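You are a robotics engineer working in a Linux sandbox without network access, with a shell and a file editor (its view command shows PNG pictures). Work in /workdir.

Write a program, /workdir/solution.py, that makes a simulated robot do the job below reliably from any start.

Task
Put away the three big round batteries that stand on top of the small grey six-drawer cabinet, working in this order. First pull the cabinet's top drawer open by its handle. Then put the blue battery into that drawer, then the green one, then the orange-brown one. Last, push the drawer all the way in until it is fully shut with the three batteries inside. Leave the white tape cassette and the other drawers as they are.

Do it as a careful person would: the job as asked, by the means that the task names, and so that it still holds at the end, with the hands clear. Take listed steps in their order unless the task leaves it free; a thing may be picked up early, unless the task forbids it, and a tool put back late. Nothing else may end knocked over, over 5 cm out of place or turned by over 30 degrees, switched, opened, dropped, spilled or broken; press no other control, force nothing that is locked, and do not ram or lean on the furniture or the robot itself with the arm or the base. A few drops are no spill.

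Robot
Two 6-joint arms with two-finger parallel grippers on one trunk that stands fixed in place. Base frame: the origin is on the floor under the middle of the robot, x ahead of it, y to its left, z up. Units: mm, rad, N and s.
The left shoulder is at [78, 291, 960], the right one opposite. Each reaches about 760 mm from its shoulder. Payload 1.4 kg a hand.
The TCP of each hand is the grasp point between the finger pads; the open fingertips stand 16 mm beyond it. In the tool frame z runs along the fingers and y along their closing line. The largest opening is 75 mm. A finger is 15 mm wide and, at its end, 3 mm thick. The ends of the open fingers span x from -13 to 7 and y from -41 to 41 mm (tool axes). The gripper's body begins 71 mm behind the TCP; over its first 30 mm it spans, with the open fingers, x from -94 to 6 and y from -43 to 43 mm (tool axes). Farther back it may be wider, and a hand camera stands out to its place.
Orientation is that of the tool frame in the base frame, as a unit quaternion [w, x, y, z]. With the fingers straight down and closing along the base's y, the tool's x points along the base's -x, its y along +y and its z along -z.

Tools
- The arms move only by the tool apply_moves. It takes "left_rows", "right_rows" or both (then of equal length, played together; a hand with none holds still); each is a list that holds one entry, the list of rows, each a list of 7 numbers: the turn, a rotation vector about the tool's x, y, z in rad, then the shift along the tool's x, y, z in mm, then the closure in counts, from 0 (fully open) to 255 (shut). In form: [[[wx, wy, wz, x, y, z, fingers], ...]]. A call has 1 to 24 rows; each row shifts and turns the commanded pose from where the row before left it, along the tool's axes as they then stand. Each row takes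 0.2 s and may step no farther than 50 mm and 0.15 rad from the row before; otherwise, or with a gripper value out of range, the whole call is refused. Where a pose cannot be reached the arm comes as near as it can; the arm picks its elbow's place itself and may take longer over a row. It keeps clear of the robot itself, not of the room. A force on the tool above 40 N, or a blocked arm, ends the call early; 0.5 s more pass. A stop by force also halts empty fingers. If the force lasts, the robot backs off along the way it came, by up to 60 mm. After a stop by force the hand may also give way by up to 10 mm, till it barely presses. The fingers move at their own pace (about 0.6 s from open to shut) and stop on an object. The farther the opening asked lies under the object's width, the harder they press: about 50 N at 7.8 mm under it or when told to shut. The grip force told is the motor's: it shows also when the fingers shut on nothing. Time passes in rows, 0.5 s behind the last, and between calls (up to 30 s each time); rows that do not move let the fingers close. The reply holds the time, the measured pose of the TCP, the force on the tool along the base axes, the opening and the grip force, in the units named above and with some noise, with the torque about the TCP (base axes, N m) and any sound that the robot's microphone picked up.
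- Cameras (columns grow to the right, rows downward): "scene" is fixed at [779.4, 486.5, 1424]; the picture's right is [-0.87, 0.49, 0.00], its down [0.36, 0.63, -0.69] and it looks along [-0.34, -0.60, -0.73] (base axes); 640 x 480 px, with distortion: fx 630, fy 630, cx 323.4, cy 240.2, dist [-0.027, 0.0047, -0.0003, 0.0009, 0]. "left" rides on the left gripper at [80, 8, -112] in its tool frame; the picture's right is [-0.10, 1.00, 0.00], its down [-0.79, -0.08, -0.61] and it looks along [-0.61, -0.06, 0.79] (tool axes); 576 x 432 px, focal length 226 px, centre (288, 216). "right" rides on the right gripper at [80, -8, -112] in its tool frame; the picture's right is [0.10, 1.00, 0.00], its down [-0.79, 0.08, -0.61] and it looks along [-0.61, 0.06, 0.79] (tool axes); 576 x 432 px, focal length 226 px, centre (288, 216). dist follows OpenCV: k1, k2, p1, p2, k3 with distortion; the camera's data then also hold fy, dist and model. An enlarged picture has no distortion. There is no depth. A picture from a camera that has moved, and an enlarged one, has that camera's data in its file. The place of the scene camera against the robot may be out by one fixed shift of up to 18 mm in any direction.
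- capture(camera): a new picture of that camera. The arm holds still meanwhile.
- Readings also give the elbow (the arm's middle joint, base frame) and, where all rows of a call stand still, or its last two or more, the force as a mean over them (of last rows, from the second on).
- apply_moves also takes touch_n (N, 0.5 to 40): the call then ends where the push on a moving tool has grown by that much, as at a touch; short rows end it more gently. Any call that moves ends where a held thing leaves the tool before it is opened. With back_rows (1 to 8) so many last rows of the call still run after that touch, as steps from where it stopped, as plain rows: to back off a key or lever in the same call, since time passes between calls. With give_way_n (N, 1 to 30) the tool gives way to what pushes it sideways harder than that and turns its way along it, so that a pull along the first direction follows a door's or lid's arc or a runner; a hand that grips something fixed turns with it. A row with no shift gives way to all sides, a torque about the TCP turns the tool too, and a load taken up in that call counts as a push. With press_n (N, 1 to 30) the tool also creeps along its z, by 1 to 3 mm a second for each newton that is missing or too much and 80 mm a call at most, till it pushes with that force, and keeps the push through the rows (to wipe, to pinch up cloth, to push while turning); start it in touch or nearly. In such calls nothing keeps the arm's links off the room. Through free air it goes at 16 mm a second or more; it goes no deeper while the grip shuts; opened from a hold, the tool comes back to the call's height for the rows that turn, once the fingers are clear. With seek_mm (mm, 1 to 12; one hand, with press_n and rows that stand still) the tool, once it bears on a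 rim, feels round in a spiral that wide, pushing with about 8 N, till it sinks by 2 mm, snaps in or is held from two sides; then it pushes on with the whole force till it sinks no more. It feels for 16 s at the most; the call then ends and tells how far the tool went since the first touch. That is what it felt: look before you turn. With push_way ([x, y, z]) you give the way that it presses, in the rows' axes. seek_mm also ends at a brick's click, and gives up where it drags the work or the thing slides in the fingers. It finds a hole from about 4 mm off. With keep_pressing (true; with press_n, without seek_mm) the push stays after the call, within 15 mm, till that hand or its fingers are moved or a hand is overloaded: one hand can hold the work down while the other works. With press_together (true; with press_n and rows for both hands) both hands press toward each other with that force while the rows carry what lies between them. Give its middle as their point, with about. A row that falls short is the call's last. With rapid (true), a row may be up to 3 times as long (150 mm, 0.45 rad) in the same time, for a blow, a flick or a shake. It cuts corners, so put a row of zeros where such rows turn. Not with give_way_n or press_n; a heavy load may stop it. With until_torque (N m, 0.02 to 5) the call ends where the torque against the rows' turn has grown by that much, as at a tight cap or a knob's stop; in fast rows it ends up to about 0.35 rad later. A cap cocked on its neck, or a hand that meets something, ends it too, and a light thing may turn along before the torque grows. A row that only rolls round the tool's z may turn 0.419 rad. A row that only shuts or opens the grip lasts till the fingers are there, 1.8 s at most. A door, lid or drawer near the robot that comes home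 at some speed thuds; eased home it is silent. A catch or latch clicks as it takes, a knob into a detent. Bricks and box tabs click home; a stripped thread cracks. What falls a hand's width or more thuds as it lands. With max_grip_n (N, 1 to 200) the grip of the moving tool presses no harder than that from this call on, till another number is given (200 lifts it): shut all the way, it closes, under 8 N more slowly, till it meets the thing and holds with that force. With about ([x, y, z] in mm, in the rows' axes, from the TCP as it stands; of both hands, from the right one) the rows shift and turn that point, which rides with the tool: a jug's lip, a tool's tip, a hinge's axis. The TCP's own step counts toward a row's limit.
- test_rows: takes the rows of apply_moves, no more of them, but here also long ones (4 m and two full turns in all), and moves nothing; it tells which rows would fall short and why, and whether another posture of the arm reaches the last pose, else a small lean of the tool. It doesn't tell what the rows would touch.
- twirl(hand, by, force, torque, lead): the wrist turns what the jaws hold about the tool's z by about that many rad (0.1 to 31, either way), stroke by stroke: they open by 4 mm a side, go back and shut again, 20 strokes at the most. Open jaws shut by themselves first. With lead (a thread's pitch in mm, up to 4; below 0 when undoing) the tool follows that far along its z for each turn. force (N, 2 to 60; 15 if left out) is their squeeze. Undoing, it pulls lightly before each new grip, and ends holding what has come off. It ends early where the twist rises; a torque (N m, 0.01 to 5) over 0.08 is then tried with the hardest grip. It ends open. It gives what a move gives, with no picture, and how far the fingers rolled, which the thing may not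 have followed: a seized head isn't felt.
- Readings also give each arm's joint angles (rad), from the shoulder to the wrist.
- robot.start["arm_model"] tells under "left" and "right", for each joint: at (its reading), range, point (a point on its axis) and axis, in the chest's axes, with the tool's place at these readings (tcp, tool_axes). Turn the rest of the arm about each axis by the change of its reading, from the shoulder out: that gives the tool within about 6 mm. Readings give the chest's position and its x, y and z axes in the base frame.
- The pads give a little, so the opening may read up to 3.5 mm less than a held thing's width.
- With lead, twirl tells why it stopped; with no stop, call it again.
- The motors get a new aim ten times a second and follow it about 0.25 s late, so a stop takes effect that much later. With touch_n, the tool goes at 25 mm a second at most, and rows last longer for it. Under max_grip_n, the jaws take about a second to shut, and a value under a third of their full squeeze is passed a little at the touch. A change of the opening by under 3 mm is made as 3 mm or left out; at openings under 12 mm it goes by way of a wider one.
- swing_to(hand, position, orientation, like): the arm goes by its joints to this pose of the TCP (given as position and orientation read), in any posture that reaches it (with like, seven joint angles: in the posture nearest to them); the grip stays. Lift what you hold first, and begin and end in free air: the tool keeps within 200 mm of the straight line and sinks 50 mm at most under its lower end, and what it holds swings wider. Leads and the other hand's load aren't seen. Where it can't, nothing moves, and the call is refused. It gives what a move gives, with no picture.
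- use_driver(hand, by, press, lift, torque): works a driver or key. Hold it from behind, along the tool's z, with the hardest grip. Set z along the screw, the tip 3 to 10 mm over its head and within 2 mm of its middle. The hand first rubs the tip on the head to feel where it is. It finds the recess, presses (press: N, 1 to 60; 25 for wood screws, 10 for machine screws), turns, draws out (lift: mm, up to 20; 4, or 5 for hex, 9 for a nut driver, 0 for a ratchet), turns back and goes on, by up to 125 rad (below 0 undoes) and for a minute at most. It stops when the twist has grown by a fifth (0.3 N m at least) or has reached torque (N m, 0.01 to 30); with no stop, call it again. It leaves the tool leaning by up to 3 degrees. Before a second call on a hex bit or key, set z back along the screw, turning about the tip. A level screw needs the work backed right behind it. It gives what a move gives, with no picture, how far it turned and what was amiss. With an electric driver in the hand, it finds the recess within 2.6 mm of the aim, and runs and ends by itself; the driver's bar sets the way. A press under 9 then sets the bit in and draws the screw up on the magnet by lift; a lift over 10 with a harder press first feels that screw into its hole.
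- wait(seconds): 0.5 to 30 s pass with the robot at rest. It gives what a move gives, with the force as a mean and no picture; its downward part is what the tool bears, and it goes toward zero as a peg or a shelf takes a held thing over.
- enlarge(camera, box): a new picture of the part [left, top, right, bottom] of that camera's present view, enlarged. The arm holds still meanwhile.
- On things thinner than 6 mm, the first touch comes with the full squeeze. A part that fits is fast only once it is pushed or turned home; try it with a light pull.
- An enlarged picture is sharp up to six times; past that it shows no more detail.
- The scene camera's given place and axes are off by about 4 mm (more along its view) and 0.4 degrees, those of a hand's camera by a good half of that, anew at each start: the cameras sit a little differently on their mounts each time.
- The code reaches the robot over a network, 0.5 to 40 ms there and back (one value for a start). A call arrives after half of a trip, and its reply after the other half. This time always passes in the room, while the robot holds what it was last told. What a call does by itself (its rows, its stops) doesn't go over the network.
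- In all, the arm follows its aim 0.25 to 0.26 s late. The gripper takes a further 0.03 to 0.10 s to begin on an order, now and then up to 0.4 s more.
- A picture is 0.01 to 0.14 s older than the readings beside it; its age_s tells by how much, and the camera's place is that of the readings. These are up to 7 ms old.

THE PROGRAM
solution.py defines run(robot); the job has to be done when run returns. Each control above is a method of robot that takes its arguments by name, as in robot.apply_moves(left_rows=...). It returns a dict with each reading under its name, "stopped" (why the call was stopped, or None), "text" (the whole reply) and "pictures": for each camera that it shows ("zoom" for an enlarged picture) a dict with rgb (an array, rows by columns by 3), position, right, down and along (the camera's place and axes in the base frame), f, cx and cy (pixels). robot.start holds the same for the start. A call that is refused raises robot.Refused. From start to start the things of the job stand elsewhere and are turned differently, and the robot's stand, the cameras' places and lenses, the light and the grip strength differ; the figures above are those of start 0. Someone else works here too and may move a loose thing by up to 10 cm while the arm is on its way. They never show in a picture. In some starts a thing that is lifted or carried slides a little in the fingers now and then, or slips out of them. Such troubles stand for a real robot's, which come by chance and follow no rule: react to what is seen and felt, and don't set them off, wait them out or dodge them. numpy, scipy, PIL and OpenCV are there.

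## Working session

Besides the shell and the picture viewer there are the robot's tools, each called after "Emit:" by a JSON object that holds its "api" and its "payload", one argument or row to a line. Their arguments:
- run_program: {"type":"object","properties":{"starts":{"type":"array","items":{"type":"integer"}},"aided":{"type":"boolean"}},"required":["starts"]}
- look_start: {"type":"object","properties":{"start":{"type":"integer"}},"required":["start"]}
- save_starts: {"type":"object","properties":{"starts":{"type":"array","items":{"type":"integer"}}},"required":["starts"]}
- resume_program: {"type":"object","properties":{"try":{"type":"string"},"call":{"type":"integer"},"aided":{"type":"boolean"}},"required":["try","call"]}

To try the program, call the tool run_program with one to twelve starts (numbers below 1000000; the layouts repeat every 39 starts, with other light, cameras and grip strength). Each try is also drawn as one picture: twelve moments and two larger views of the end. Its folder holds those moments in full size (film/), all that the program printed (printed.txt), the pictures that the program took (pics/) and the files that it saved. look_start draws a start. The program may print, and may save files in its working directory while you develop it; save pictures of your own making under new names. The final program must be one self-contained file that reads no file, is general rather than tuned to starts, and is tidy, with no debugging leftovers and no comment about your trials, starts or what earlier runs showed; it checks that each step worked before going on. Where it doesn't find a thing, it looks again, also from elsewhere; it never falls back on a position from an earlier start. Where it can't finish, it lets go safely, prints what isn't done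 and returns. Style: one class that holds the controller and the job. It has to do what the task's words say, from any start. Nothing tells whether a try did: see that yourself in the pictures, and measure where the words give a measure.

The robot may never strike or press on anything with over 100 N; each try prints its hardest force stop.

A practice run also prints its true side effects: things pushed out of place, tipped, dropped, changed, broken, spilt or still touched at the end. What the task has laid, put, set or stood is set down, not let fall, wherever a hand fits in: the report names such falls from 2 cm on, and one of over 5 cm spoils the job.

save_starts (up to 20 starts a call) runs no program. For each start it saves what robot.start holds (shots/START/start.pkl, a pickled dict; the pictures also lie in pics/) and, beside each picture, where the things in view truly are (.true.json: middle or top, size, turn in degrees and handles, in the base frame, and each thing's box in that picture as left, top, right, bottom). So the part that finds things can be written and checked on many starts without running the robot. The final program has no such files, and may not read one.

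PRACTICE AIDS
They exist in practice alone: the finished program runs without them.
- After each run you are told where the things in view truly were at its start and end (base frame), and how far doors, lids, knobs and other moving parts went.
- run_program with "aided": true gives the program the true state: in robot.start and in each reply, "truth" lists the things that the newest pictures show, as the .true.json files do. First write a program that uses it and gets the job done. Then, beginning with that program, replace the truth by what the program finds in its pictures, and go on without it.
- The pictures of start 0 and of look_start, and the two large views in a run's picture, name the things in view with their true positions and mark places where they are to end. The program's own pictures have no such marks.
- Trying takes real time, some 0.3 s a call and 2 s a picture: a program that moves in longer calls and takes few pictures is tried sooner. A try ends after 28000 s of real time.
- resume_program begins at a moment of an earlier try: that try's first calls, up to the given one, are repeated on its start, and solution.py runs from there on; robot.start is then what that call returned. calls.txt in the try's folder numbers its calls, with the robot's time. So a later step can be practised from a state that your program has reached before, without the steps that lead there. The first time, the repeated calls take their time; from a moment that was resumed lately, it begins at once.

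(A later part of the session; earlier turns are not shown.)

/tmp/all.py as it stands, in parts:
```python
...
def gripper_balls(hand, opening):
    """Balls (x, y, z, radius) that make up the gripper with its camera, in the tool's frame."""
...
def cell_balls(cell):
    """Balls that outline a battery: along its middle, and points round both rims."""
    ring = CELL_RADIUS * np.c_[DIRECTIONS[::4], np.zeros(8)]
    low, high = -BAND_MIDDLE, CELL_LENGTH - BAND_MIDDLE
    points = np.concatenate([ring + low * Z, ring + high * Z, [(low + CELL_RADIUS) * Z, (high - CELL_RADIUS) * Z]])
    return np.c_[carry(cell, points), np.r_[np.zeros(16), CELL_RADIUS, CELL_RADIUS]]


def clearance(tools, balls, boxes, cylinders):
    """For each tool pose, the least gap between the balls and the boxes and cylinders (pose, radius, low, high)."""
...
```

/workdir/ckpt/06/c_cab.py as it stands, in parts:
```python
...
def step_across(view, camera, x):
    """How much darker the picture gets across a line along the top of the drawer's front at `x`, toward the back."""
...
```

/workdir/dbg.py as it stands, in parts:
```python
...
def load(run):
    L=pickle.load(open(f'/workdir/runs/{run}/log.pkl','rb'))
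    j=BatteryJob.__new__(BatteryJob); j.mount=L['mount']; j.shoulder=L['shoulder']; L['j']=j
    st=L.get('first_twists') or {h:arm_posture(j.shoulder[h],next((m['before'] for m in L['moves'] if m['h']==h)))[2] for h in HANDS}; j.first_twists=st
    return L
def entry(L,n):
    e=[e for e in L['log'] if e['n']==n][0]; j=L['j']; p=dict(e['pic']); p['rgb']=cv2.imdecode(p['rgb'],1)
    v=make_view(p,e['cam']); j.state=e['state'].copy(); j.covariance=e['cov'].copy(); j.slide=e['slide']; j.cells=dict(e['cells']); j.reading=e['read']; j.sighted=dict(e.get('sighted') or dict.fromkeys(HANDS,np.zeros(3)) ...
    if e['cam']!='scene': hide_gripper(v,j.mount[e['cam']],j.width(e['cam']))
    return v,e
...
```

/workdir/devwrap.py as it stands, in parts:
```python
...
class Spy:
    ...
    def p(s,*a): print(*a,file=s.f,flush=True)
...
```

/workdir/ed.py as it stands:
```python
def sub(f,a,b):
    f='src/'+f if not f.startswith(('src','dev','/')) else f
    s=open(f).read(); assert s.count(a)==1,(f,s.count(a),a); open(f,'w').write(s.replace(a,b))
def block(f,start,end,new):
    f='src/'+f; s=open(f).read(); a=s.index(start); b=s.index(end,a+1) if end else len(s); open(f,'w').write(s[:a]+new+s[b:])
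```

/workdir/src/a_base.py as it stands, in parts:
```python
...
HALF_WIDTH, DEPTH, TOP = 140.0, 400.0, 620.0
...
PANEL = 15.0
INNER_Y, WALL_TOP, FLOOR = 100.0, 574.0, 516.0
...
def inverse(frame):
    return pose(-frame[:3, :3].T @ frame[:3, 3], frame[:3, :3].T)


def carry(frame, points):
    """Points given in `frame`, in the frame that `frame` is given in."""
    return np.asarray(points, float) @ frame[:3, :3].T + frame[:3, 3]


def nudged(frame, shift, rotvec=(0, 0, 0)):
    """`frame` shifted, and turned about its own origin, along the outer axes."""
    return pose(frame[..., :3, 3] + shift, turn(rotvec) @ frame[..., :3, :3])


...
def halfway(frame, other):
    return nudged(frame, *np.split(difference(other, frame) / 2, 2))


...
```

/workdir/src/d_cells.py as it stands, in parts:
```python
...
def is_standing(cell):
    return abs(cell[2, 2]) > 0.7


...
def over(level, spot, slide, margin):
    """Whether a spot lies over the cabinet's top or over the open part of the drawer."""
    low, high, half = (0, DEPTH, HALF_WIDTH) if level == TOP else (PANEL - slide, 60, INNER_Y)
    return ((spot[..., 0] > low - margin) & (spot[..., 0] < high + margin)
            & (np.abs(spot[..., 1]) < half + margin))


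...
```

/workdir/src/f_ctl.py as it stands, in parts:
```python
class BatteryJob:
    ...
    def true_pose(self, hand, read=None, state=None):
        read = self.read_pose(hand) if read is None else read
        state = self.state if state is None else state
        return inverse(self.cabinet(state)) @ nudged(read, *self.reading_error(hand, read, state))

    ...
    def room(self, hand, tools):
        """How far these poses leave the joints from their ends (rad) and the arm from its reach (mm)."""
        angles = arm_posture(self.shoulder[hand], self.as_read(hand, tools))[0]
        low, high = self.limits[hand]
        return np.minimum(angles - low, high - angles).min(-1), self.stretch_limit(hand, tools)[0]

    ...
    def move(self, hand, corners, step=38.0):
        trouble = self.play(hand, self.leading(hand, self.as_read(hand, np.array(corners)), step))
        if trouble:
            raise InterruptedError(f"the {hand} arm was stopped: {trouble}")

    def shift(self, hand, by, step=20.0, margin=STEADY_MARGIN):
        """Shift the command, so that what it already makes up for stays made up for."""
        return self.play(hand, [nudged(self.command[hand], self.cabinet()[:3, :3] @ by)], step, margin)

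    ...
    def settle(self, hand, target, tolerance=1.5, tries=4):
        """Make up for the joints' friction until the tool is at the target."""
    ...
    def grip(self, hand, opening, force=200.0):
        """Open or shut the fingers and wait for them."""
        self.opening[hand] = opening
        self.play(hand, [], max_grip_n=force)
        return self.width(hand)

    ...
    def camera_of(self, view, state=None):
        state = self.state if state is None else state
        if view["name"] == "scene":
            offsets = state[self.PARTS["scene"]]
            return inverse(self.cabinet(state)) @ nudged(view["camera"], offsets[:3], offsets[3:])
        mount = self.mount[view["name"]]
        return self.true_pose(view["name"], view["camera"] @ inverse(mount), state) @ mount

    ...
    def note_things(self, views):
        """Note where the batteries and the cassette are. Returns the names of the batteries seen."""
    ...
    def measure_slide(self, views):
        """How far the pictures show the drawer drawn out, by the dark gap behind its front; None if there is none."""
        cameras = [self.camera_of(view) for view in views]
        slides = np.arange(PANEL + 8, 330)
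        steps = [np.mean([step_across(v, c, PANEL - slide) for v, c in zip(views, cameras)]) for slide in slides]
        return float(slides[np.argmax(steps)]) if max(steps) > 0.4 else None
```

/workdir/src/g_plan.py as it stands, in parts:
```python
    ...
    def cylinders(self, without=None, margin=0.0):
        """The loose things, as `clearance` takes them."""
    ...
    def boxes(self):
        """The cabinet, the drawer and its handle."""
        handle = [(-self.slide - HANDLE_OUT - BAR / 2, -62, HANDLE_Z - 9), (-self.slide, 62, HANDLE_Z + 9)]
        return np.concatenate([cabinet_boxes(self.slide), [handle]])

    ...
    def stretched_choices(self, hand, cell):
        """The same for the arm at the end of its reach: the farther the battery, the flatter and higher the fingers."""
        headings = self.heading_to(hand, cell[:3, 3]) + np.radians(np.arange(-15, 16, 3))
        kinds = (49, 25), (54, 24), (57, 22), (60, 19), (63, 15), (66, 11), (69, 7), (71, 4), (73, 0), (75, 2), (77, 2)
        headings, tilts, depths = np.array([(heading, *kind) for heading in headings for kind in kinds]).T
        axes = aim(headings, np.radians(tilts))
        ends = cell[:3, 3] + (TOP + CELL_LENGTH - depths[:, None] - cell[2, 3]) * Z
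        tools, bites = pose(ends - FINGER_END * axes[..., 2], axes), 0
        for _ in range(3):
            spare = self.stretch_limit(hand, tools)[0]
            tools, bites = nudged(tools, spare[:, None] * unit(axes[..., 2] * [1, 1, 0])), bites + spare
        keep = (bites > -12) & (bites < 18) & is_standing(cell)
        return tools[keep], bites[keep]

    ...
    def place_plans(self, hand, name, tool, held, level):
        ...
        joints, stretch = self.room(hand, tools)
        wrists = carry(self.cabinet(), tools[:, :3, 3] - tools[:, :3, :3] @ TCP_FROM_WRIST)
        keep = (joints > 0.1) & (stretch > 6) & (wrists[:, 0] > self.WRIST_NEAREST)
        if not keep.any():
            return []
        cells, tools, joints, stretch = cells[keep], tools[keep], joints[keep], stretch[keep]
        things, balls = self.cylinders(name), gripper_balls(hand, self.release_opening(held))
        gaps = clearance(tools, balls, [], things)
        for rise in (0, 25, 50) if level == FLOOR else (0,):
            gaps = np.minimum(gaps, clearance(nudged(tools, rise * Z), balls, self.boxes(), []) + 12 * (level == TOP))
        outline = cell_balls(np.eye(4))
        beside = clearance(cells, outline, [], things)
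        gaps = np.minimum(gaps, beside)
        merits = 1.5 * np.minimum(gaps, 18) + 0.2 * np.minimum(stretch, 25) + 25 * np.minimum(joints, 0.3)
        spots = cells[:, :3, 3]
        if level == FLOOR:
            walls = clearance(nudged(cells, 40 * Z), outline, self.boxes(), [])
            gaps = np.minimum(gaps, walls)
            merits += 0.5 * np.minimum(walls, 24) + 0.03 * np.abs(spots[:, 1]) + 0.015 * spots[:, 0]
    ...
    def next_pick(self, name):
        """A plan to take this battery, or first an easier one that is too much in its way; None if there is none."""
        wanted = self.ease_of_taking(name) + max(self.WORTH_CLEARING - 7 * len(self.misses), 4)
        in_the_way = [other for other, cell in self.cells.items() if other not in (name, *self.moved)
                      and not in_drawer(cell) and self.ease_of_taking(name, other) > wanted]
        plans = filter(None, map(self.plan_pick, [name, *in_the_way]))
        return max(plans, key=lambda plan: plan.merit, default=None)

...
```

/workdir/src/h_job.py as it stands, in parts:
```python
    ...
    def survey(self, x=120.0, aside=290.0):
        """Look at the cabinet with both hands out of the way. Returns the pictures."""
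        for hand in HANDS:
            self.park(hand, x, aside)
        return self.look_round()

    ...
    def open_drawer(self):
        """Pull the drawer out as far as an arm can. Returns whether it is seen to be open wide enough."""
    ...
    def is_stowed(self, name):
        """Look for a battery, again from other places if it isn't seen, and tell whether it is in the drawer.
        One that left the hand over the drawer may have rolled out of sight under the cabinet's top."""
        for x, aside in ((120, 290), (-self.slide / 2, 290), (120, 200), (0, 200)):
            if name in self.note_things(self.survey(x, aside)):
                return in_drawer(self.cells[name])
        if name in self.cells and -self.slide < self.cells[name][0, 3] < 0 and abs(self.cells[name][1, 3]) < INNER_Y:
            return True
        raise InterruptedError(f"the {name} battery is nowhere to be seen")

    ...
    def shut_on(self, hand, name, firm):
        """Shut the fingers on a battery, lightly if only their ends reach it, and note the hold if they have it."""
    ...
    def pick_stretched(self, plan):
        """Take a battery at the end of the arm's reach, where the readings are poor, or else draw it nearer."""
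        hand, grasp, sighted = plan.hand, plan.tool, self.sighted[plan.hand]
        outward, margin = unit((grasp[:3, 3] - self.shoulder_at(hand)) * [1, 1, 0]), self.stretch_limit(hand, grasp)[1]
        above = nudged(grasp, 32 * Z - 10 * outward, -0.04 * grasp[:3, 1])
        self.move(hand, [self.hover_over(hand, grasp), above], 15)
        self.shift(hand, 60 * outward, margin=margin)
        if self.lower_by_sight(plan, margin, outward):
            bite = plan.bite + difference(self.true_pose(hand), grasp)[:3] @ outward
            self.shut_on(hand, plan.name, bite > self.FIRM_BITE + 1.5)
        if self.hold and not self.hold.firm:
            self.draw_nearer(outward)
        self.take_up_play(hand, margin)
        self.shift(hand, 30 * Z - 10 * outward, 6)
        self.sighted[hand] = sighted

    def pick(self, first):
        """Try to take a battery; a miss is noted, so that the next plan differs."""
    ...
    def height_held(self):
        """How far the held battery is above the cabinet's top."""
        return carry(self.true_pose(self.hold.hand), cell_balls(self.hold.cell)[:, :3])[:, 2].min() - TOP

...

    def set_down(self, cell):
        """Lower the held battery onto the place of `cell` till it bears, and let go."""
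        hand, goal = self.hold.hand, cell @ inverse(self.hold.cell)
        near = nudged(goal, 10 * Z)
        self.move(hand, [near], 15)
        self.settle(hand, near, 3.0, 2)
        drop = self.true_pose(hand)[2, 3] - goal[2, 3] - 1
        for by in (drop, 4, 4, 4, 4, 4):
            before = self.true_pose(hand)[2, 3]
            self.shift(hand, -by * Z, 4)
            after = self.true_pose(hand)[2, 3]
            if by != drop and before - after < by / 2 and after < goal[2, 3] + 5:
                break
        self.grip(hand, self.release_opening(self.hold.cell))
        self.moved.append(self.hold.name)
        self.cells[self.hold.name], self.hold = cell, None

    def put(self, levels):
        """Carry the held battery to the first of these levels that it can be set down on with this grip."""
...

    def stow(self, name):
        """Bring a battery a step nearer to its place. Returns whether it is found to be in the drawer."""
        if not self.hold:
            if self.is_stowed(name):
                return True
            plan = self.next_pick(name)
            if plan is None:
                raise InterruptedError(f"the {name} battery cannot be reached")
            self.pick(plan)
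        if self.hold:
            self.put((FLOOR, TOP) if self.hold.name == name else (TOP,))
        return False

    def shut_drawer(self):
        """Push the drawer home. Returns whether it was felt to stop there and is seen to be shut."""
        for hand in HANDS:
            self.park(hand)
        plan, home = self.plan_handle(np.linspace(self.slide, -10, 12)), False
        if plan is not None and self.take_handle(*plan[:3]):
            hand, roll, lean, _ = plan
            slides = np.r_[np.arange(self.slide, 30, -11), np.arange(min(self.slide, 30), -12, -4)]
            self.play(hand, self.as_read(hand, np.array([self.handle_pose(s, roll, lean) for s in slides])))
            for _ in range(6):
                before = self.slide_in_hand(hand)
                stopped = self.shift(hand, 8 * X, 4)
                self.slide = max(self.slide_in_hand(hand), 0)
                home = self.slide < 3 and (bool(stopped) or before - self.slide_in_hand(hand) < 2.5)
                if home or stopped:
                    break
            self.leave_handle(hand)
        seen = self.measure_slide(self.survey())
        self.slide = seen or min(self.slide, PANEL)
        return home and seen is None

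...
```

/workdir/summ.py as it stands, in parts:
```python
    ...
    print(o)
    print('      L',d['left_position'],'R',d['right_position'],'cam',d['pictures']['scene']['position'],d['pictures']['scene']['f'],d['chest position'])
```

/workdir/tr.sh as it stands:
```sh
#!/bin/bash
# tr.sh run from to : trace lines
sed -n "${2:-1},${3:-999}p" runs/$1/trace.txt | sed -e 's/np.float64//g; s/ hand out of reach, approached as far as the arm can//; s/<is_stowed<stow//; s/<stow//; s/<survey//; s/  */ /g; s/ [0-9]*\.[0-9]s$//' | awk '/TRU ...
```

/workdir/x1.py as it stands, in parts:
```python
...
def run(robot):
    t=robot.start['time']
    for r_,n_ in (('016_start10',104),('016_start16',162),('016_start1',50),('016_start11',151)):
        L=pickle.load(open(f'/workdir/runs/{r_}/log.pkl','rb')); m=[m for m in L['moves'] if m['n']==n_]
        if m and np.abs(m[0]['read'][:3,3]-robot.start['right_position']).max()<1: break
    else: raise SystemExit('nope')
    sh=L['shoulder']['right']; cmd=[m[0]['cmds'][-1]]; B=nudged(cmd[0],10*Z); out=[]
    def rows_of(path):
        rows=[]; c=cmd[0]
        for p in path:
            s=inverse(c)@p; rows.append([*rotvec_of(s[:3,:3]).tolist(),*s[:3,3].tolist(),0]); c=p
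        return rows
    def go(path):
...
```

```bash
cd /workdir; cat > /tmp/s.py <<'EOF'
import glob,re,numpy as np
np.set_printoptions(precision=1,suppress=True,linewidth=170)
def vec(l): return np.array([float(x) for x in re.search(r'\[(.*?)\]',l).group(1).split()])
A=[];B=[]
for f in sorted(glob.glob('runs/04[0-9]*/trace.txt')):
    g=None
    for l in open(f):
        if '> plan_carry [' in l: g=vec(l); t=int(re.search(r'tilt (\d+)',l)[1])
        elif g is not None and ' move<put' in l and 'stopped' not in l: A.append((vec(l)-g)[:2])
        elif g is not None and ' move<set_down' in l:
            d=vec(l)-g-[0,0,10]; B.append(d)
            if np.linalg.norm(d)>11: print(f[5:-10],t,g,d,l[l.index('F ['):].strip()[:40])
A=np.array(A);B=np.array(B); print(len(A),A.mean(0),A.std(0),np.abs(A).max(0)); print(B.mean(0),B.std(0),np.percentile(np.abs(B),[50,90,99],axis=0))
EOF
python3 /tmp/s.py
cat > /tmp/t.py <<'EOF'
from dbg import *
import os
for run in sorted(os.path.basename(d) for d in glob.glob('runs/04[69]*')):
    L=load(run); j=L['j']; es=[e for e in L['log'] if 'is_stowed' in e['st']]; out=[]
    for k in range(0,len(es)-2,3):
        vs=[entry(L,e['n'])[0] for e in es[k:k+3]]
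        nxt=[e for e in L['log'] if e['n']>es[k+2]['n']]
        if nxt: j.state=nxt[0]['state']
        t=time.time(); cams=[j.camera_of(v) for v in vs]
        sl=np.arange(PANEL+8,330); st=np.array([np.mean([step_across(v,c,PANEL-s) for v,c in zip(vs,cams)]) for s in sl])
        out.append(f"{sl[st.argmax()]-es[k]['truth']['slide']:.0f}({st.max():.1f}/{st[np.abs(sl-sl[st.argmax()])>10].max():.1f})")
    print(run,*out[:9],f'{time.time()-t:.2f}')
EOF
cp /tmp/t.py t12.py; python3 t12.py; grep -n "def step_across" -A14 src/c_cab.py
```

```text
040_start25 58 [-56.7  43.7 562.1] [-4.5 -5.1 -9.7] F [-4 -3  4] w 30.5
040_start30 58 [-54.7  43.3 561.4] [-7.7 -5.8 -9.1] F [-3 -2  2] w 30.6
040_start31 52 [-59.3  53.3 553.1] [-9.8 -6.  -5.9] F [-1 -2  2] w 32.2
040_start33 55 [-59.   13.4 562.3] [-7.4  5.8 -7.8] F [-1  2  2] w 30.2
040_start34 57 [-53.7  40.9 559.9] [-5.7 -4.8 -8.2] F [-2 -2  4] w 32.4
041_start30 51 [-56.8  41.6 566.2] [-8.8 -3.4 -7.1] F [-2 -1  3] w 30.4
041_start30 62 [-63.8 -45.1 569.5] [-5.3  3.3 -9.2] F [-2  2  3] w 30.6
041_start49 61 [-59.3 -38.6 567.3] [-6.9  4.9 -8.8] F [-2  1  3] w 31.0
046_start6 54 [-72.5  42.  561.3] [-8.8 -5.5 -7.8] F [-5 -3  4] w 32.2
046_start6 61 [-86.5 -21.1 562.4] [-5.5 -2.4 -9.6] F [-4 -1  2] w 30.8
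048_start79 57 [-55.8  42.8 558.1] [-9.3 -5.4 -6.9] F [-2 -2  4] w 31.9
048_start94 54 [-44.   53.2 567.1] [-8.1 -3.3 -8.3] F [-2  0  2] w 32.0
049_start44 39 [-70.7  44.2 560.6] [-6.3 -6.5 -6.5] F [-2 -2  2] w 32.2
049_start45 55 [-70.9  42.2 562. ] [-7.1 -5.  -9.6] F [-4 -3  4] w 32.1
049_start45 58 [-55.6 -29.4 559. ] [23.8 -2.4 43.5] F [-4  8 23] w 31.9
105 [-6.8 -0.2] [2.2 4.7] [11.8  9.5]
[-4.1 -0.5 -5.1] [3.6 3.7 5.4] [[ 4.3  3.3  5.6]
 [ 7.4  5.5  8.2]
 [10.8  7.5 12.1]]
046_start10 0(1.1/0.1) -0(1.1/0.1) -0(1.1/0.1) -0(0.7/0.1) -0(1.2/0.2) -0(1.1/0.2) -0(1.1/0.1) 0.14
046_start40 -1(0.8/0.1) -3(0.5/0.1) -5(0.4/0.1) -0(0.8/0.1) -0(0.8/0.1) -0(0.8/0.1) -0(0.7/0.1) 0.15
046_start55 -1(0.8/0.1) -1(0.9/0.1) -1(0.9/0.1) -1(0.9/0.1) -1(1.0/0.1) -1(0.9/0.1) -1(0.9/0.1) -1(0.9/0.1) -1(0.9/0.1) 0.17
046_start6 0(1.3/0.2) 0(1.2/0.2) 0(1.2/0.2) -1(1.2/0.2) 0(1.2/0.1) 0(1.2/0.1) -1(1.3/0.1) 0.15
049_start44 -1(1.2/0.0) -1(1.2/0.1) -1(1.2/0.0) -1(1.2/0.0) -1(1.3/0.0) -1(1.2/0.0) 0.18
049_start45 0(1.2/0.1) 0(1.2/0.1) 0(1.3/0.1) 0(1.3/0.1) 0(1.3/0.1) 0(1.3/0.1) 1(1.3/0.1) 0.15
049_start46 -0(0.9/0.1) -0(0.7/0.1) -1(1.0/0.1) -1(1.0/0.1) -0(1.0/0.1) -0(1.0/0.1) -0(1.0/0.1) -0(1.0/0.1) -0(1.0/0.1) 0.14
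049_start47 -0(1.2/0.3) -0(1.2/0.3) -0(1.2/0.2) -0(0.7/0.3) -0(1.2/0.3) -0(1.2/0.3) -0(1.2/0.3) 0.15
049_start48 1(0.7/0.1) 1(0.8/0.1) 1(0.8/0.1) 1(0.7/0.1) 1(0.7/0.1) 1(0.8/0.1) 0.14
049_start50 -0(0.9/0.1) -0(1.0/0.1) -0(1.0/0.1) -1(1.0/0.1) -0(1.0/0.1) -1(0.7/0.1) -1(0.7/0.1) -1(0.7/0.1) -2(0.9/0.1) 0.16
049_start51 0(1.2/0.3) 0(1.3/0.3) 0(1.3/0.3) 0(1.3/0.3) 0(1.3/0.3) 0(1.3/0.3) 0.14
049_start52 -1(0.8/0.4) -1(0.8/0.4) -1(0.9/0.4) -1(0.8/0.4) -1(0.8/0.4) -1(0.8/0.3) 0.13
049_start53 -0(1.0/0.1) -1(1.0/0.1) -1(1.1/0.1) -1(1.1/0.1) -1(1.1/0.1) -1(1.1/0.1) 0.13
049_start54 1(0.9/0.1) 0(0.9/0.1) 0(0.9/0.1) 1(0.9/0.1) 0(0.9/0.1) 1(0.9/0.1) 0.14
049_start55 -1(0.8/0.1) -1(0.8/0.1) -1(0.8/0.1) -1(0.9/0.1) -1(0.9/0.1) -1(0.9/0.1) -1(0.9/0.1) -1(0.9/0.1) -1(0.9/0.1) 0.14
049_start56 0(1.4/0.1) -1(1.4/0.1) -1(1.5/0.1) -0(1.5/0.1) -0(1.5/0.1) -0(1.5/0.1) 0.13
187:def step_across(view, camera, x):
188-    """How much darker the picture gets across a line along the top of the drawer's front at `x`, toward the back."""
189-    line = grid([x], np.arange(-95, 96, 5), [DRAWER_TOP - 1.5])
190-    pixels = project(view, camera, line)
191-    along = unit(project(view, camera, line + Y) - pixels)
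192-    across = project(view, camera, line + X) - pixels
193-    across = 1.5 * unit(across - along * (across * along).sum(1, keepdims=True))
194-    steps = (sample(view["tone"], pixels - across) - sample(view["tone"], pixels + across))[:, 0]
195-    seen = in_sight(view, pixels)[0] & ~hidden(camera[:3, 3], line, 0)
196-    return float(np.median(steps[seen])) if seen.sum() > 12 else 0.0
197-
198-
```

```bash
cd /workdir; cat > /tmp/e.py <<'EOF'
from ed import *
block('h_job.py','    def set_down','        drop = self.true_pose','''    def set_down(self, cell):
        """Lower the held battery onto the place of `cell` till it bears, and let go."""
        hand, goal = self.hold.hand, cell @ inverse(self.hold.cell)
        above, near = (nudged(goal, rise * Z) for rise in (self.true_pose(hand)[2, 3] - goal[2, 3], 10))
        self.move(hand, [above], 20)
        self.settle(hand, above, 3.0, 2)
        self.shift(hand, near[:3, 3] - self.true_pose(hand)[:3, 3], 15)
        if self.settle(hand, near, 3.0, 3) > 14:
            raise InterruptedError("the way down is blocked")
''')
block('h_job.py','    def stow','    def shut_drawer','''    def stow(self, name):
        """Bring a battery a step nearer to its place. Returns whether it is found to be in the drawer."""
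        if self.hold:
            self.put((TOP,))
        if self.is_stowed(name):
            return True
        if self.slide < self.OPEN_ENOUGH:
            self.open_drawer()
            return False
        plan = self.next_pick(name)
        if plan is None:
            raise InterruptedError(f"the {name} battery cannot be reached")
        self.pick(plan)
        if self.hold:
            self.put((FLOOR, TOP) if self.hold.name == name else (TOP,))
        return False

''')
sub('h_job.py','''            if name in self.note_things(self.survey(x, aside)):
''','''            views = self.survey(x, aside)
            self.slide = self.measure_slide(views) or self.slide
            if name in self.note_things(views):
''')
sub('g_plan.py','''        for rise in (0, 25, 50) if level == FLOOR else (0,):
            gaps = np.minimum(gaps, clearance(nudged(tools, rise * Z), balls, self.boxes(), []) + 12 * (level == TOP))
''','''        for rise, allowance in ((0, 0), (25, -6), (50, -6)) if level == FLOOR else ((0, 12),):
            gaps = np.minimum(gaps, clearance(nudged(tools, rise * Z), balls, self.boxes(), []) + allowance)
''')
sub('g_plan.py','''        keep = (bites > -12) & (bites < 18) & is_standing(cell)
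        return tools[keep], bites[keep]''','''        keep = (bites > -12) & (bites < 18) & is_standing(cell)
        return tools[keep], np.minimum(bites, np.where(depths < 7, self.FIRM_BITE - 0.5, np.inf))[keep]''')
sub('h_job.py','''self.shut_on(hand, plan.name, bite > self.FIRM_BITE + 1.5)''','''self.shut_on(hand, plan.name, min(plan.bite, bite - 1.5) > self.FIRM_BITE)''')
EOF
python3 /tmp/e.py; cat x9.py
cat > x10.py <<'EOF'

# dev: topple each battery once after it has been lifted, in a direction that depends on the start
def hook(j,s):
    rng=np.random.default_rng(int(abs(j.robot.start['left_position'][0]*10+j.robot.start['right_position'][1]*10))); done=set(); put=j.put
    def myput(levels):
        h=j.hold
        if h.name in done or not is_standing(j.cells[h.name]) or len(done)>1: return put(levels)
        done.add(h.name)
        for _ in range(3):
            if j.height_held()<14: j.shift(h.hand,(30-j.height_held())*Z,7)
        T=j.true_pose(h.hand); c=T@h.cell; best=None
        for a in rng.permutation(24)*np.pi/12:
            d=np.array([np.cos(a),np.sin(a),0]); G=nudged(T,np.zeros(3),0.62*np.cross(Z,d)); cc=G@h.cell
            G=nudged(G,(c-cc)[:3,3]*[1,1,0]+(TOP+6-carry(G,cell_balls(h.cell)[:,:3])[:,2].min())*Z)
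            end=c[:3,3]+25*d; balls=gripper_balls(h.hand,75); jo,st=j.room(h.hand,G)
            if jo>0.08 and st>3 and over(TOP,end,0,-45) and clearance(np.array([G,halfway(T,G)]),balls,j.boxes(),j.cylinders(h.name)).min()>8 and all(np.linalg.norm((o[0][:3,3]-end)[:2])>o[1]+45 for o in j.cylinders(h.name)):
                best=G; break
        if best is None: s.p('  > NO TOPPLE'); return put(levels)
        s.p('  > TOPPLE',np.degrees(a))
        j.move(h.hand,[nudged(best,12*Z),best],8); j.settle(h.hand,best,2,3); j.grip(h.hand,75.0); j.hold=None; j.robot.wait(seconds=2)
        j.shift(h.hand,70*Z,10)
    j.put=myput
DEV_HOOK='hook(j,s)'
EOF
./build.sh dev x10.py
```

```text
def exact(s,j,p):
    t=[x for x in j.reading['truth'] if x['name']=='d cell']
    ps=[carry(inverse(s.C),x['centre']) for x in t]; i=np.argmin([np.linalg.norm(q-p) for q in ps])
    return ps[i],t[i]['tilt']
def exp(j,s):
    j.find_cabinet(); j.note_things(j.survey())
    name,hand=max(((n,min(HANDS,key=lambda h:np.linalg.norm((c[:3,3]-j.shoulder_at(h))[:2]))) for n,c in j.cells.items()),key=lambda a:np.linalg.norm((j.cells[a[0]][:3,3]-j.shoulder_at(a[1]))[:2]))
    v=j.look(hand); j.grey[hand]=grey_of(v,j.camera_of(v))
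    def goal():
        c=j.cells[name]; ax=aim(j.heading_to(hand,c[:3,3]),np.radians(73)); out=unit(ax[:,2]*[1,1,0])
        g=pose(np.r_[c[:2,3],TOP+CELL_LENGTH+6.7+3]-16*ax[:,2],ax); b=0
        for _ in range(3):
            sp=j.stretch_limit(hand,g)[0]; g=nudged(g,sp*out); b+=sp
        return g,out,b
    g,out,b=goal(); j.opening[hand]=OPEN
    j.travel(hand,nudged(g,100*Z-30*out)); j.move(hand,[j.hover_over(hand,g)]); j.note_things([j.look(hand),j.look('scene',np.array([200,0,TOP]),600)]); j.close_look(hand,name)
    g,out,b=goal(); margin=j.stretch_limit(hand,g)[1]
    j.move(hand,[nudged(g,32*Z-10*out,-0.04*g[:3,1])],15); j.shift(hand,60*out,margin=margin)
    ok=j.lower_by_sight(SimpleNamespace(hand=hand,name=name,tool=g),margin,out)
    j.picture('scene',j.cells[name][:3,3],300); j.reading=s.wait(seconds=0.5)
    p0,_=exact(s,j,j.cells[name][:3,3]); side=np.cross(Z,out)
    def rep(t):
        p,tl=exact(s,j,p0); k=carry(j.true_pose(hand),[7,0,16])-j.cells[name][:3,3]
        print(f"{t} corner {k@out:.1f},{k@side:.1f},{k[2]-23.3:.1f} cell {(p-p0)@out:.0f},{(p-p0)@side:.0f},{p[2]-650:.0f} t{tl} Fz{j.reading[hand+'_ft_force'][2]}",end=' | ')
    print(name,ok,f'bite {b:.1f} margin {margin:.1f}'); rep('at')
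    for _ in range(3): j.swing(hand,WRIST,0,-PRESS/3,margin); rep('press')
    for _ in range(6): j.shift(hand,-7*out-DOWN*Z,2); rep('pull')
    j.shift(hand,40*Z,5); j.reading=s.wait(seconds=3); rep('end')
OPEN,PRESS,DOWN=8.0,12.0,1.5
DEV_HOOK='j.run=lambda j=j,s=s: exp(j,s)'
```

Emit:
{"api": "run_program", "payload": {
  "starts": [46,45,57,59,60,61],
  "aided": true
}}

```text
start 46: the program ran to its end; ended at 114 s after 111 calls; force stops 0; side effects: none; picture: runs/051_start46/film.png
truly, at the start (base frame, mm): top manuals cabinet drawer middle [648.0, -70.0, 537.0], slid to 0.0 (shut 0.0, open 315.0); d cell middle [685.0, -49.0, 650.0], turned 162.0 degrees; d cell middle [638.0, -165.0, 650.0], turned -44.0 degrees; d cell middle [555.0, -43.0, 650.0], turned 92.0 degrees; furnace service switch middle [425.0, 498.0, 780.0], turned to 50.0 degrees (shut 0.0, open 50.0)
truly, at the end (base frame, mm): top manuals cabinet drawer middle [418.0, -70.0, 537.0], slid to 229.8 (shut 0.0, open 315.0); d cell middle [677.0, -46.0, 635.0], turned -161.0 degrees; top manuals cabinet drawer inside top [491.0, -70.0, 516.0], turned -90.0 degrees; d cell middle [638.0, -165.0, 650.0], turned -44.0 degrees; d cell middle [555.0, -43.0, 650.0], turned 92.0 degrees; dehumidifier power button middle [562.0, -515.0, 920.0], slid to -0.0 (shut 0.0, open 4.0); furnace service switch middle [425.0, 498.0, 780.0], turned to 50.0 degrees (shut 0.0, open 50.0); furnace burner door middle [248.0, 543.0, 1160.0], turned to 0.0 degrees (shut 0.0, open 100.0)
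truly, parts that move: top manuals cabinet drawer slides from 0 (shut) to 315 (open) mm: 0 at the start, 0 to 229.8 on the way, 229.8 at the end; furnace service switch turns from 0 (shut) to 50 (open) degrees: 50 at the start, 50 to 50 on the way, 50 at the end; furnace burner door turns from 0 (shut) to 100 (open) degrees: 0 at the start, 0 to 0 on the way, 0 at the end; second manuals cabinet drawer slides from 0 (shut) to 315 (open) mm: 0 at the start, 0 to 0 on the way, 0 at the end; third manuals cabinet drawer slides from 0 (shut) to 315 (open) mm: 0 at the start, 0 to 0 on the way, 0 at the end; fourth manuals cabinet drawer slides from 0 (shut) to 315 (open) mm: 0 at the start, 0 to 0 on the way, 0 at the end; fifth manuals cabinet drawer slides from 0 (shut) to 315 (open) mm: 0 at the start, 0 to 0 on the way, 0 at the end; dehumidifier power button slides from 0 (shut) to 4 (open) mm: -0 at the start, -0 to -0 on the way, -0 at the end
Done: open the top drawer.
An attempt was broken off: the blue battery cannot be reached.
An attempt was broken off: the blue battery cannot be reached.
An attempt was broken off: the blue battery cannot be reached.
An attempt was broken off: the blue battery cannot be reached.
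An attempt was broken off: the blue battery cannot be reached.
An attempt was broken off: the blue battery cannot be reached.
An attempt was broken off: the blue battery cannot be reached.
An attempt was broken off: the blue battery cannot be reached.
An attempt was broken off: the blue battery cannot be reached.
An attempt was broken off: the blue battery cannot be reached.
An attempt was broken off: the blue battery cannot be reached.
Not done: put the blue battery in; put the green battery in; put the orange-brown battery in; shut the drawer.

start 45: the program ran to its end; ended at 228 s after 198 calls; force stops 0; side effects: none; picture: runs/051_start45/film.png
truly, at the start (base frame, mm): top manuals cabinet drawer middle [748.0, 30.0, 537.0], slid to 0.0 (shut 0.0, open 315.0); d cell middle [656.0, -28.0, 650.0], turned 150.0 degrees; d cell middle [727.0, -1.0, 650.0], turned -89.0 degrees; d cell middle [675.0, 150.0, 650.0], turned 21.0 degrees
truly, at the end (base frame, mm): top manuals cabinet drawer middle [504.0, 30.0, 537.0], slid to 243.7 (shut 0.0, open 315.0); d cell middle [563.0, 74.0, 545.0], turned 166.0 degrees; top manuals cabinet drawer inside top [577.0, 30.0, 516.0], turned -90.0 degrees; d cell middle [722.0, -29.0, 635.0], turned 165.0 degrees; d cell middle [675.0, 150.0, 650.0], turned 21.0 degrees; dehumidifier power button middle [662.0, -415.0, 920.0], slid to -0.0 (shut 0.0, open 4.0); furnace service switch middle [525.0, 598.0, 780.0], turned to 50.0 degrees (shut 0.0, open 50.0); furnace burner door middle [348.0, 643.0, 1160.0], turned to 0.0 degrees (shut 0.0, open 100.0); humidity dial middle [656.0, -620.0, 912.0], turned to 70.0 degrees (shut 0.0, open 140.0)
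truly, parts that move: top manuals cabinet drawer slides from 0 (shut) to 315 (open) mm: 0 at the start, 0 to 243.7 on the way, 243.7 at the end; dehumidifier power button slides from 0 (shut) to 4 (open) mm: -0 at the start, -0 to -0 on the way, -0 at the end; furnace service switch turns from 0 (shut) to 50 (open) degrees: 50 at the start, 50 to 50 on the way, 50 at the end; furnace burner door turns from 0 (shut) to 100 (open) degrees: 0 at the start, 0 to 0 on the way, 0 at the end; second manuals cabinet drawer slides from 0 (shut) to 315 (open) mm: 0 at the start, 0 to 0 on the way, 0 at the end; third manuals cabinet drawer slides from 0 (shut) to 315 (open) mm: 0 at the start, 0 to 0 on the way, 0 at the end; fourth manuals cabinet drawer slides from 0 (shut) to 315 (open) mm: 0 at the start, 0 to 0 on the way, 0 at the end; humidity dial turns from 0 (shut) to 140 (open) degrees: 70 at the start, 70 to 70 on the way, 70 at the end
Done: open the top drawer.
Done: put the blue battery in.
An attempt was broken off: the green battery cannot be reached.
An attempt was broken off: the green battery cannot be reached.
An attempt was broken off: the green battery cannot be reached.
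An attempt was broken off: the green battery cannot be reached.
An attempt was broken off: the green battery cannot be reached.
An attempt was broken off: the green battery cannot be reached.
An attempt was broken off: the green battery cannot be reached.
An attempt was broken off: the green battery cannot be reached.
An attempt was broken off: the green battery cannot be reached.
Not done: put the green battery in; put the orange-brown battery in; shut the drawer.

start 57: the program ran to its end; ended at 238 s after 205 calls; force stops 0; side effects: none; picture: runs/051_start57/film.png
truly, at the start (base frame, mm): top manuals cabinet drawer middle [598.0, -120.0, 537.0], slid to 0.0 (shut 0.0, open 315.0); d cell middle [592.0, -79.0, 650.0], turned 54.0 degrees; d cell middle [707.0, 2.0, 650.0], turned -141.0 degrees; d cell middle [563.0, 5.0, 650.0], turned -93.0 degrees; dehumidifier power button middle [512.0, -565.0, 920.0], slid to -0.0 (shut 0.0, open 4.0); furnace service switch middle [375.0, 448.0, 780.0], turned to 50.0 degrees (shut 0.0, open 50.0)
truly, at the end (base frame, mm): top manuals cabinet drawer middle [598.0, -120.0, 537.0], slid to 0.0 (shut 0.0, open 315.0); d cell middle [595.0, -162.0, 545.0], turned 30.0 degrees; d cell middle [594.0, -103.0, 545.0], turned 180.0 degrees; d cell middle [573.0, -70.0, 545.0], turned -138.0 degrees; dehumidifier power button middle [512.0, -565.0, 920.0], slid to -0.0 (shut 0.0, open 4.0); humidity dial middle [505.0, -770.0, 912.0], turned to 70.0 degrees (shut 0.0, open 140.0); furnace burner door middle [198.0, 493.0, 1160.0], turned to 0.0 degrees (shut 0.0, open 100.0)
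truly, parts that move: top manuals cabinet drawer slides from 0 (shut) to 315 (open) mm: 0 at the start, 0 to 179.3 on the way, 0 at the end; dehumidifier power button slides from 0 (shut) to 4 (open) mm: -0 at the start, -0 to -0 on the way, -0 at the end; furnace service switch turns from 0 (shut) to 50 (open) degrees: 50 at the start, 50 to 50 on the way, 50 at the end; furnace burner door turns from 0 (shut) to 100 (open) degrees: 0 at the start, 0 to 0 on the way, 0 at the end; humidity dial turns from 0 (shut) to 140 (open) degrees: 70 at the start, 70 to 70 on the way, 70 at the end; second manuals cabinet drawer slides from 0 (shut) to 315 (open) mm: 0 at the start, 0 to 0 on the way, 0 at the end; third manuals cabinet drawer slides from 0 (shut) to 315 (open) mm: 0 at the start, 0 to 0 on the way, 0 at the end; fourth manuals cabinet drawer slides from 0 (shut) to 315 (open) mm: 0 at the start, 0 to 0 on the way, 0 at the end
Done: open the top drawer.
Done: put the blue battery in.
Done: put the green battery in.
Done: put the orange-brown battery in.
Done: shut the drawer.

start 59: the program ran to its end; ended at 329 s after 255 calls; force stops 0; side effects: none; picture: runs/051_start59/film.png
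truly, at the start (base frame, mm): top manuals cabinet drawer middle [648.0, -70.0, 537.0], slid to 0.0 (shut 0.0, open 315.0); d cell middle [671.0, -103.0, 650.0], turned 98.0 degrees; d cell middle [721.0, -44.0, 650.0], turned 35.0 degrees; d cell middle [594.0, -40.0, 650.0], turned -30.0 degrees; furnace service switch middle [425.0, 498.0, 780.0], turned to 50.0 degrees (shut 0.0, open 50.0); dehumidifier power button middle [562.0, -515.0, 920.0], slid to -0.0 (shut 0.0, open 4.0)
truly, at the end (base frame, mm): top manuals cabinet drawer middle [648.0, -70.0, 537.0], slid to 0.0 (shut 0.0, open 315.0); d cell middle [646.0, -11.0, 545.0], turned -20.0 degrees; dehumidifier power button middle [562.0, -515.0, 920.0], slid to -0.0 (shut 0.0, open 4.0); furnace service switch middle [425.0, 498.0, 780.0], turned to 50.0 degrees (shut 0.0, open 50.0); furnace burner door middle [248.0, 543.0, 1160.0], turned to 0.0 degrees (shut 0.0, open 100.0)
truly, parts that move: top manuals cabinet drawer slides from 0 (shut) to 315 (open) mm: 0 at the start, 0 to 223.6 on the way, 0 at the end; furnace service switch turns from 0 (shut) to 50 (open) degrees: 50 at the start, 50 to 50 on the way, 50 at the end; dehumidifier power button slides from 0 (shut) to 4 (open) mm: -0 at the start, -0 to -0 on the way, -0 at the end; furnace burner door turns from 0 (shut) to 100 (open) degrees: 0 at the start, 0 to 0 on the way, 0 at the end; second manuals cabinet drawer slides from 0 (shut) to 315 (open) mm: 0 at the start, 0 to 0 on the way, 0 at the end; third manuals cabinet drawer slides from 0 (shut) to 315 (open) mm: 0 at the start, 0 to 0 on the way, 0 at the end; fourth manuals cabinet drawer slides from 0 (shut) to 315 (open) mm: 0 at the start, 0 to 0 on the way, 0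 at the end; fifth manuals cabinet drawer slides from 0 (shut) to 315 (open) mm: 0 at the start, 0 to 0 on the way, 0 at the end
Done: open the top drawer.
An attempt was broken off: the right arm was stopped: stopped in row 8 (right hand): the held thing left the tool; the commanded pose is now the measured one.
Done: put the blue battery in.
Done: put the green battery in.
Done: put the orange-brown battery in.
Done: shut the drawer.

start 60: the program ran to its end; ended at 343 s after 255 calls; force stops 0; side effects: none; picture: runs/051_start60/film.png
truly, at the start (base frame, mm): top manuals cabinet drawer middle [698.0, -20.0, 537.0], slid to 0.0 (shut 0.0, open 315.0); d cell middle [647.0, -122.0, 650.0], turned -38.0 degrees; d cell middle [655.0, -34.0, 650.0], turned 165.0 degrees; d cell middle [727.0, 96.0, 650.0], turned 65.0 degrees; dehumidifier power button middle [612.0, -465.0, 920.0], slid to -0.0 (shut 0.0, open 4.0)
truly, at the end (base frame, mm): top manuals cabinet drawer middle [698.0, -20.0, 537.0], slid to 0.0 (shut 0.0, open 315.0); d cell middle [756.0, -65.0, 531.0], turned 158.0 degrees; d cell middle [715.0, -1.0, 531.0], turned -176.0 degrees; d cell middle [769.0, -9.0, 545.0], turned 19.0 degrees; dehumidifier power button middle [612.0, -465.0, 920.0], slid to -0.0 (shut 0.0, open 4.0); humidity dial middle [605.0, -670.0, 912.0], turned to 70.0 degrees (shut 0.0, open 140.0); furnace burner door middle [298.0, 593.0, 1160.0], turned to 0.0 degrees (shut 0.0, open 100.0)
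truly, parts that move: top manuals cabinet drawer slides from 0 (shut) to 315 (open) mm: 0 at the start, 0 to 242.2 on the way, 0 at the end; dehumidifier power button slides from 0 (shut) to 4 (open) mm: -0 at the start, -0 to -0 on the way, -0 at the end; furnace burner door turns from 0 (shut) to 100 (open) degrees: 0 at the start, 0 to 0 on the way, 0 at the end; humidity dial turns from 0 (shut) to 140 (open) degrees: 70 at the start, 70 to 70 on the way, 70 at the end; second manuals cabinet drawer slides from 0 (shut) to 315 (open) mm: 0 at the start, 0 to 0 on the way, 0 at the end; third manuals cabinet drawer slides from 0 (shut) to 315 (open) mm: 0 at the start, 0 to 0 on the way, 0 at the end; fourth manuals cabinet drawer slides from 0 (shut) to 315 (open) mm: 0 at the start, 0 to 0 on the way, 0 at the end; fifth manuals cabinet drawer slides from 0 (shut) to 315 (open) mm: 0 at the start, 0 to 0 on the way, 0 at the end
Done: open the top drawer.
Done: put the blue battery in.
Done: put the green battery in.
Done: put the orange-brown battery in.
Done: shut the drawer.

start 61: the program ran to its end; ended at 207 s after 169 calls; force stops 0; side effects: none; picture: runs/051_start61/film.png
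truly, at the start (base frame, mm): top manuals cabinet drawer middle [648.0, -20.0, 537.0], slid to 0.0 (shut 0.0, open 315.0); d cell middle [559.0, -60.0, 650.0], turned 110.0 degrees; d cell middle [732.0, -142.0, 650.0], turned 28.0 degrees; d cell middle [655.0, -39.0, 650.0], turned 114.0 degrees; dehumidifier power button middle [562.0, -465.0, 920.0], slid to -0.0 (shut 0.0, open 4.0)
truly, at the end (base frame, mm): top manuals cabinet drawer middle [648.0, -20.0, 537.0], slid to 0.0 (shut 0.0, open 315.0); d cell middle [677.0, -52.0, 531.0], turned -80.0 degrees; d cell middle [708.0, 25.0, 545.0], turned 57.0 degrees; d cell middle [638.0, -3.0, 545.0], turned 172.0 degrees; dehumidifier power button middle [562.0, -465.0, 920.0], slid to -0.0 (shut 0.0, open 4.0); furnace service switch middle [425.0, 548.0, 780.0], turned to 50.0 degrees (shut 0.0, open 50.0); furnace burner door middle [248.0, 593.0, 1160.0], turned to 0.0 degrees (shut 0.0, open 100.0)
truly, parts that move: top manuals cabinet drawer slides from 0 (shut) to 315 (open) mm: 0 at the start, 0 to 230.4 on the way, 0 at the end; dehumidifier power button slides from 0 (shut) to 4 (open) mm: -0 at the start, -0 to -0 on the way, -0 at the end; furnace burner door turns from 0 (shut) to 100 (open) degrees: 0 at the start, 0 to 0 on the way, 0 at the end; second manuals cabinet drawer slides from 0 (shut) to 315 (open) mm: 0 at the start, 0 to 0 on the way, 0 at the end; third manuals cabinet drawer slides from 0 (shut) to 315 (open) mm: 0 at the start, 0 to 0 on the way, 0 at the end; fourth manuals cabinet drawer slides from 0 (shut) to 315 (open) mm: 0 at the start, 0 to 0 on the way, 0 at the end; fifth manuals cabinet drawer slides from 0 (shut) to 315 (open) mm: 0 at the start, 0 to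 0 on the way, 0 at the end; furnace service switch turns from 0 (shut) to 50 (open) degrees: 50 at the start, 50 to 50 on the way, 50 at the end
Done: open the top drawer.
An attempt was broken off: the right arm was stopped: stopped in row 6 (right hand): the held thing left the tool; the commanded pose is now the measured one.
Done: put the blue battery in.
Done: put the green battery in.
Done: put the orange-brown battery in.
Done: shut the drawer.
```

```bash
cd /workdir; python3 chk.py 051 | cut -c1-520; for s in 46 45; do echo == $s; W=170 ./tr.sh 051_start$s | grep -E "TOPPLE|note_things|plan_pick|TRUTH" | uniq | awk '!(/plan_pick None/ && n++>1)' | head -40 | tail -n +8 | grep -A9 TOPPLE | head -24; done
```

```text
051_start45 | ?? 243.7 [(-67, 44, 545, 0), (92, -59, 635, 90), (45, 120, 650, 0)] | ['r54:32.4', 'r77b9S:30.8', 'r59:30.5', 'r54:0.0'] | weak0 F11 catch10/2 | 60:b moved (27, -59, 650)->(13, -66, 651) | 61:b moved (13, -66, 651)->(12, -66, 677) | 119:g moved (97, -32, 650)->(54, -52, 650) | 142:g moved (54, -53, 650)->(40, -58, 651) | 143:g moved (40, -58, 651)->(40, -58, 678) | 144:g tilt (36, -55, 654, 35) | 147:g tilt (45, -61, 651, 51) | 149:g tilt (49, -74, 635, 90) | 161:g moved (49, -74, 635)->(58, -71, 635)
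051_start46 | ?? 229.8 [(147, 24, 635, 90), (108, -95, 650, 0), (25, 27, 650, 0)] | ['r63b10:32.2'] | weak0 F28 catch27/7 | 68:b moved (156, 19, 650)->(143, 14, 651) | 69:b moved (143, 14, 651)->(142, 14, 678) | 70:b tilt (141, 5, 654, 35) | 74:b tilt (150, 17, 650, 56) | 76:b tilt (147, 24, 635, 90) | 78:plan_pick None | 78:plan_pick None | 78:plan_pick None | 78:plan_pick None | 78:plan_pick None | 78:plan_pick None | 78:plan_pick None
051_start57 | OK | ['r25:32.3', 'l66S:30.0', 'l32:31.0'] | weak1 F13 catch12/3 | 54:b moved (112, 41, 650)->(30, -4, 650) | 73:b moved (31, -6, 650)->(26, -8, 665) | 132:g moved (209, 128, 663)->(210, 127, 681)
051_start59 | OK | ['r49:31.9', 'r44:31.4', 'r63b10:31.5', 'r32:32.1', 'r18:31.9'] | weak1 F14 catch12/4 | 67:b moved (141, -35, 650)->(129, -39, 661) | 68:b moved (129, -39, 661)->(130, -39, 682) | 69:move<stow stopped in row 8 (right hand): the held thing left the tool; the comma | 69:b moved (130, -39, 682)->(111, -25, 650) | 69:still_held False | 122:g moved (191, 26, 650)->(179, 22, 651) | 123:g moved (179, 22, 651)->(177, 22, 674) | 124:g tilt (173, 28, 654, 35) | 127:g tilt (173, 18, 651, 52) | 129:g tilt (1
051_start60 | OK | ['r38:32.2', 'r38:30.4', 'r49:32.0', 'l54:30.4', 'l63b10:32.2'] | weak1 F20 catch18/5 | 55:b moved (67, -103, 650)->(54, -107, 653) | 56:b moved (54, -107, 653)->(54, -107, 681) | 57:b tilt (53, -111, 654, 34) | 59:b tilt (50, -99, 650, 54) | 61:b tilt (42, -84, 635, 90) | 151:g moved (75, -15, 650)->(64, -20, 656) | 152:g moved (64, -20, 656)->(66, -20, 680) | 153:g tilt (68, -23, 654, 34) | 157:g tilt (68, -11, 649, 57) | 159:g tilt (63, 5, 635, 90)
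051_start61 | OK | ['r25:32.6', 'r59b10:30.7', 'r44:32.6'] | weak1 F14 catch13/4 | 67:b moved (29, -40, 650)->(18, -45, 658) | 68:b moved (18, -45, 658)->(20, -44, 677) | 71:move<put<stow heard: thud stopped in row 6 (right hand): the held thing left the too | 71:b tilt (-84, -32, 531, 90) | 71:still_held False | 92:g moved (201, -121, 650)->(189, -124, 651) | 93:g moved (189, -124, 651)->(186, -125, 676)
== 46
 > TOPPLE 119.99999999999999
 TRUTH 70 {'slide': 229.8, 'cells': [(141, 5, 654, 35), (108, -95, 650, 0), (25, 27, 650, 0)]}
 TRUTH 71 {'slide': 229.8, 'cells': [(144, 6, 654, 35), (108, -95, 650, 0), (25, 27, 650, 0)]}
 TRUTH 72 {'slide': 229.8, 'cells': [(146, 8, 657, 35), (108, -95, 650, 0), (25, 27, 650, 0)]}
 TRUTH 73 {'slide': 229.8, 'cells': [(147, 8, 658, 35), (108, -95, 650, 0), (25, 27, 650, 0)]}
 TRUTH 74 {'slide': 229.8, 'cells': [(150, 17, 650, 56), (108, -95, 650, 0), (25, 27, 650, 0)]}
 TRUTH 76 {'slide': 229.8, 'cells': [(147, 24, 635, 90), (108, -95, 650, 0), (25, 27, 650, 0)]}
 > note_things b[148.6 20.6 636.3] L120 g[108. -94.7 649.7] o[ 24.5 26.8 649.7] cass [283.3 44.2 640. ]
 > plan_pick None
 > note_things b[148.6 20.5 636.3] L120 g[107.9 -94.8 649.7] o[ 24.6 26.9 649.7] cass [281.1 41.5 640. ]
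== 45
 > NO TOPPLE
 TRUTH 64 {'slide': 243.7, 'cells': [(-87, 29, 649, 4), (97, -31, 650, 0), (45, 120, 650, 0)]}
 TRUTH 67 {'slide': 243.7, 'cells': [(-76, 38, 642, 1), (97, -31, 650, 0), (45, 120, 650, 0)]}
 TRUTH 68 {'slide': 243.7, 'cells': [(-68, 44, 651, 0), (97, -31, 650, 0), (45, 120, 650, 0)]}
 TRUTH 69 {'slide': 243.7, 'cells': [(-69, 43, 554, 0), (97, -31, 650, 0), (45, 120, 650, 0)]}
 TRUTH 70 {'slide': 243.7, 'cells': [(-69, 42, 547, 0), (97, -31, 650, 0), (45, 120, 650, 0)]}
 TRUTH 71 {'slide': 243.7, 'cells': [(-67, 44, 546, 1), (97, -31, 650, 0), (45, 120, 650, 0)]}
 TRUTH 72 {'slide': 243.7, 'cells': [(-67, 44, 545, 0), (97, -31, 650, 0), (45, 120, 650, 0)]}
 > note_things b[-68.7 44.4 546. ] g[ 96.6 -31.5 649.8] o[ 44.1 120.9 649.7] cass [199.6 -0.2 640. ]
 > note_things b[-68.7 44.7 546. ] g[ 96.2 -31.9 649.8] o[ 44. 120.8 649.7] cass [198.9 -0.3 640. ]
--
 > TOPPLE 285.0
 TRUTH 144 {'slide': 243.7, 'cells': [(-67, 44, 545, 0), (36, -55, 654, 35), (45, 120, 650, 0)]}
 TRUTH 145 {'slide': 243.7, 'cells': [(-67, 44, 545, 0), (38, -54, 655, 35), (45, 120, 650, 0)]}
 TRUTH 146 {'slide': 243.7, 'cells': [(-67, 44, 545, 0), (42, -53, 658, 35), (45, 120, 650, 0)]}
 TRUTH 147 {'slide': 243.7, 'cells': [(-67, 44, 545, 0), (45, -61, 651, 51), (45, 120, 650, 0)]}
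 TRUTH 149 {'slide': 243.7, 'cells': [(-67, 44, 545, 0), (49, -74, 635, 90), (45, 120, 650, 0)]}
 > note_things b[-68.7 44.7 546. ] g[ 50.5 -73.7 636.4] L-72 o[ 44. 120.3 649.8] cass [199.5 -0.3 640. ]
 > plan_pick right [ 42. -76.5 642.9] az 18 tilt 54 bite 16 open 75 room 20 lim [4.2] g m108
```

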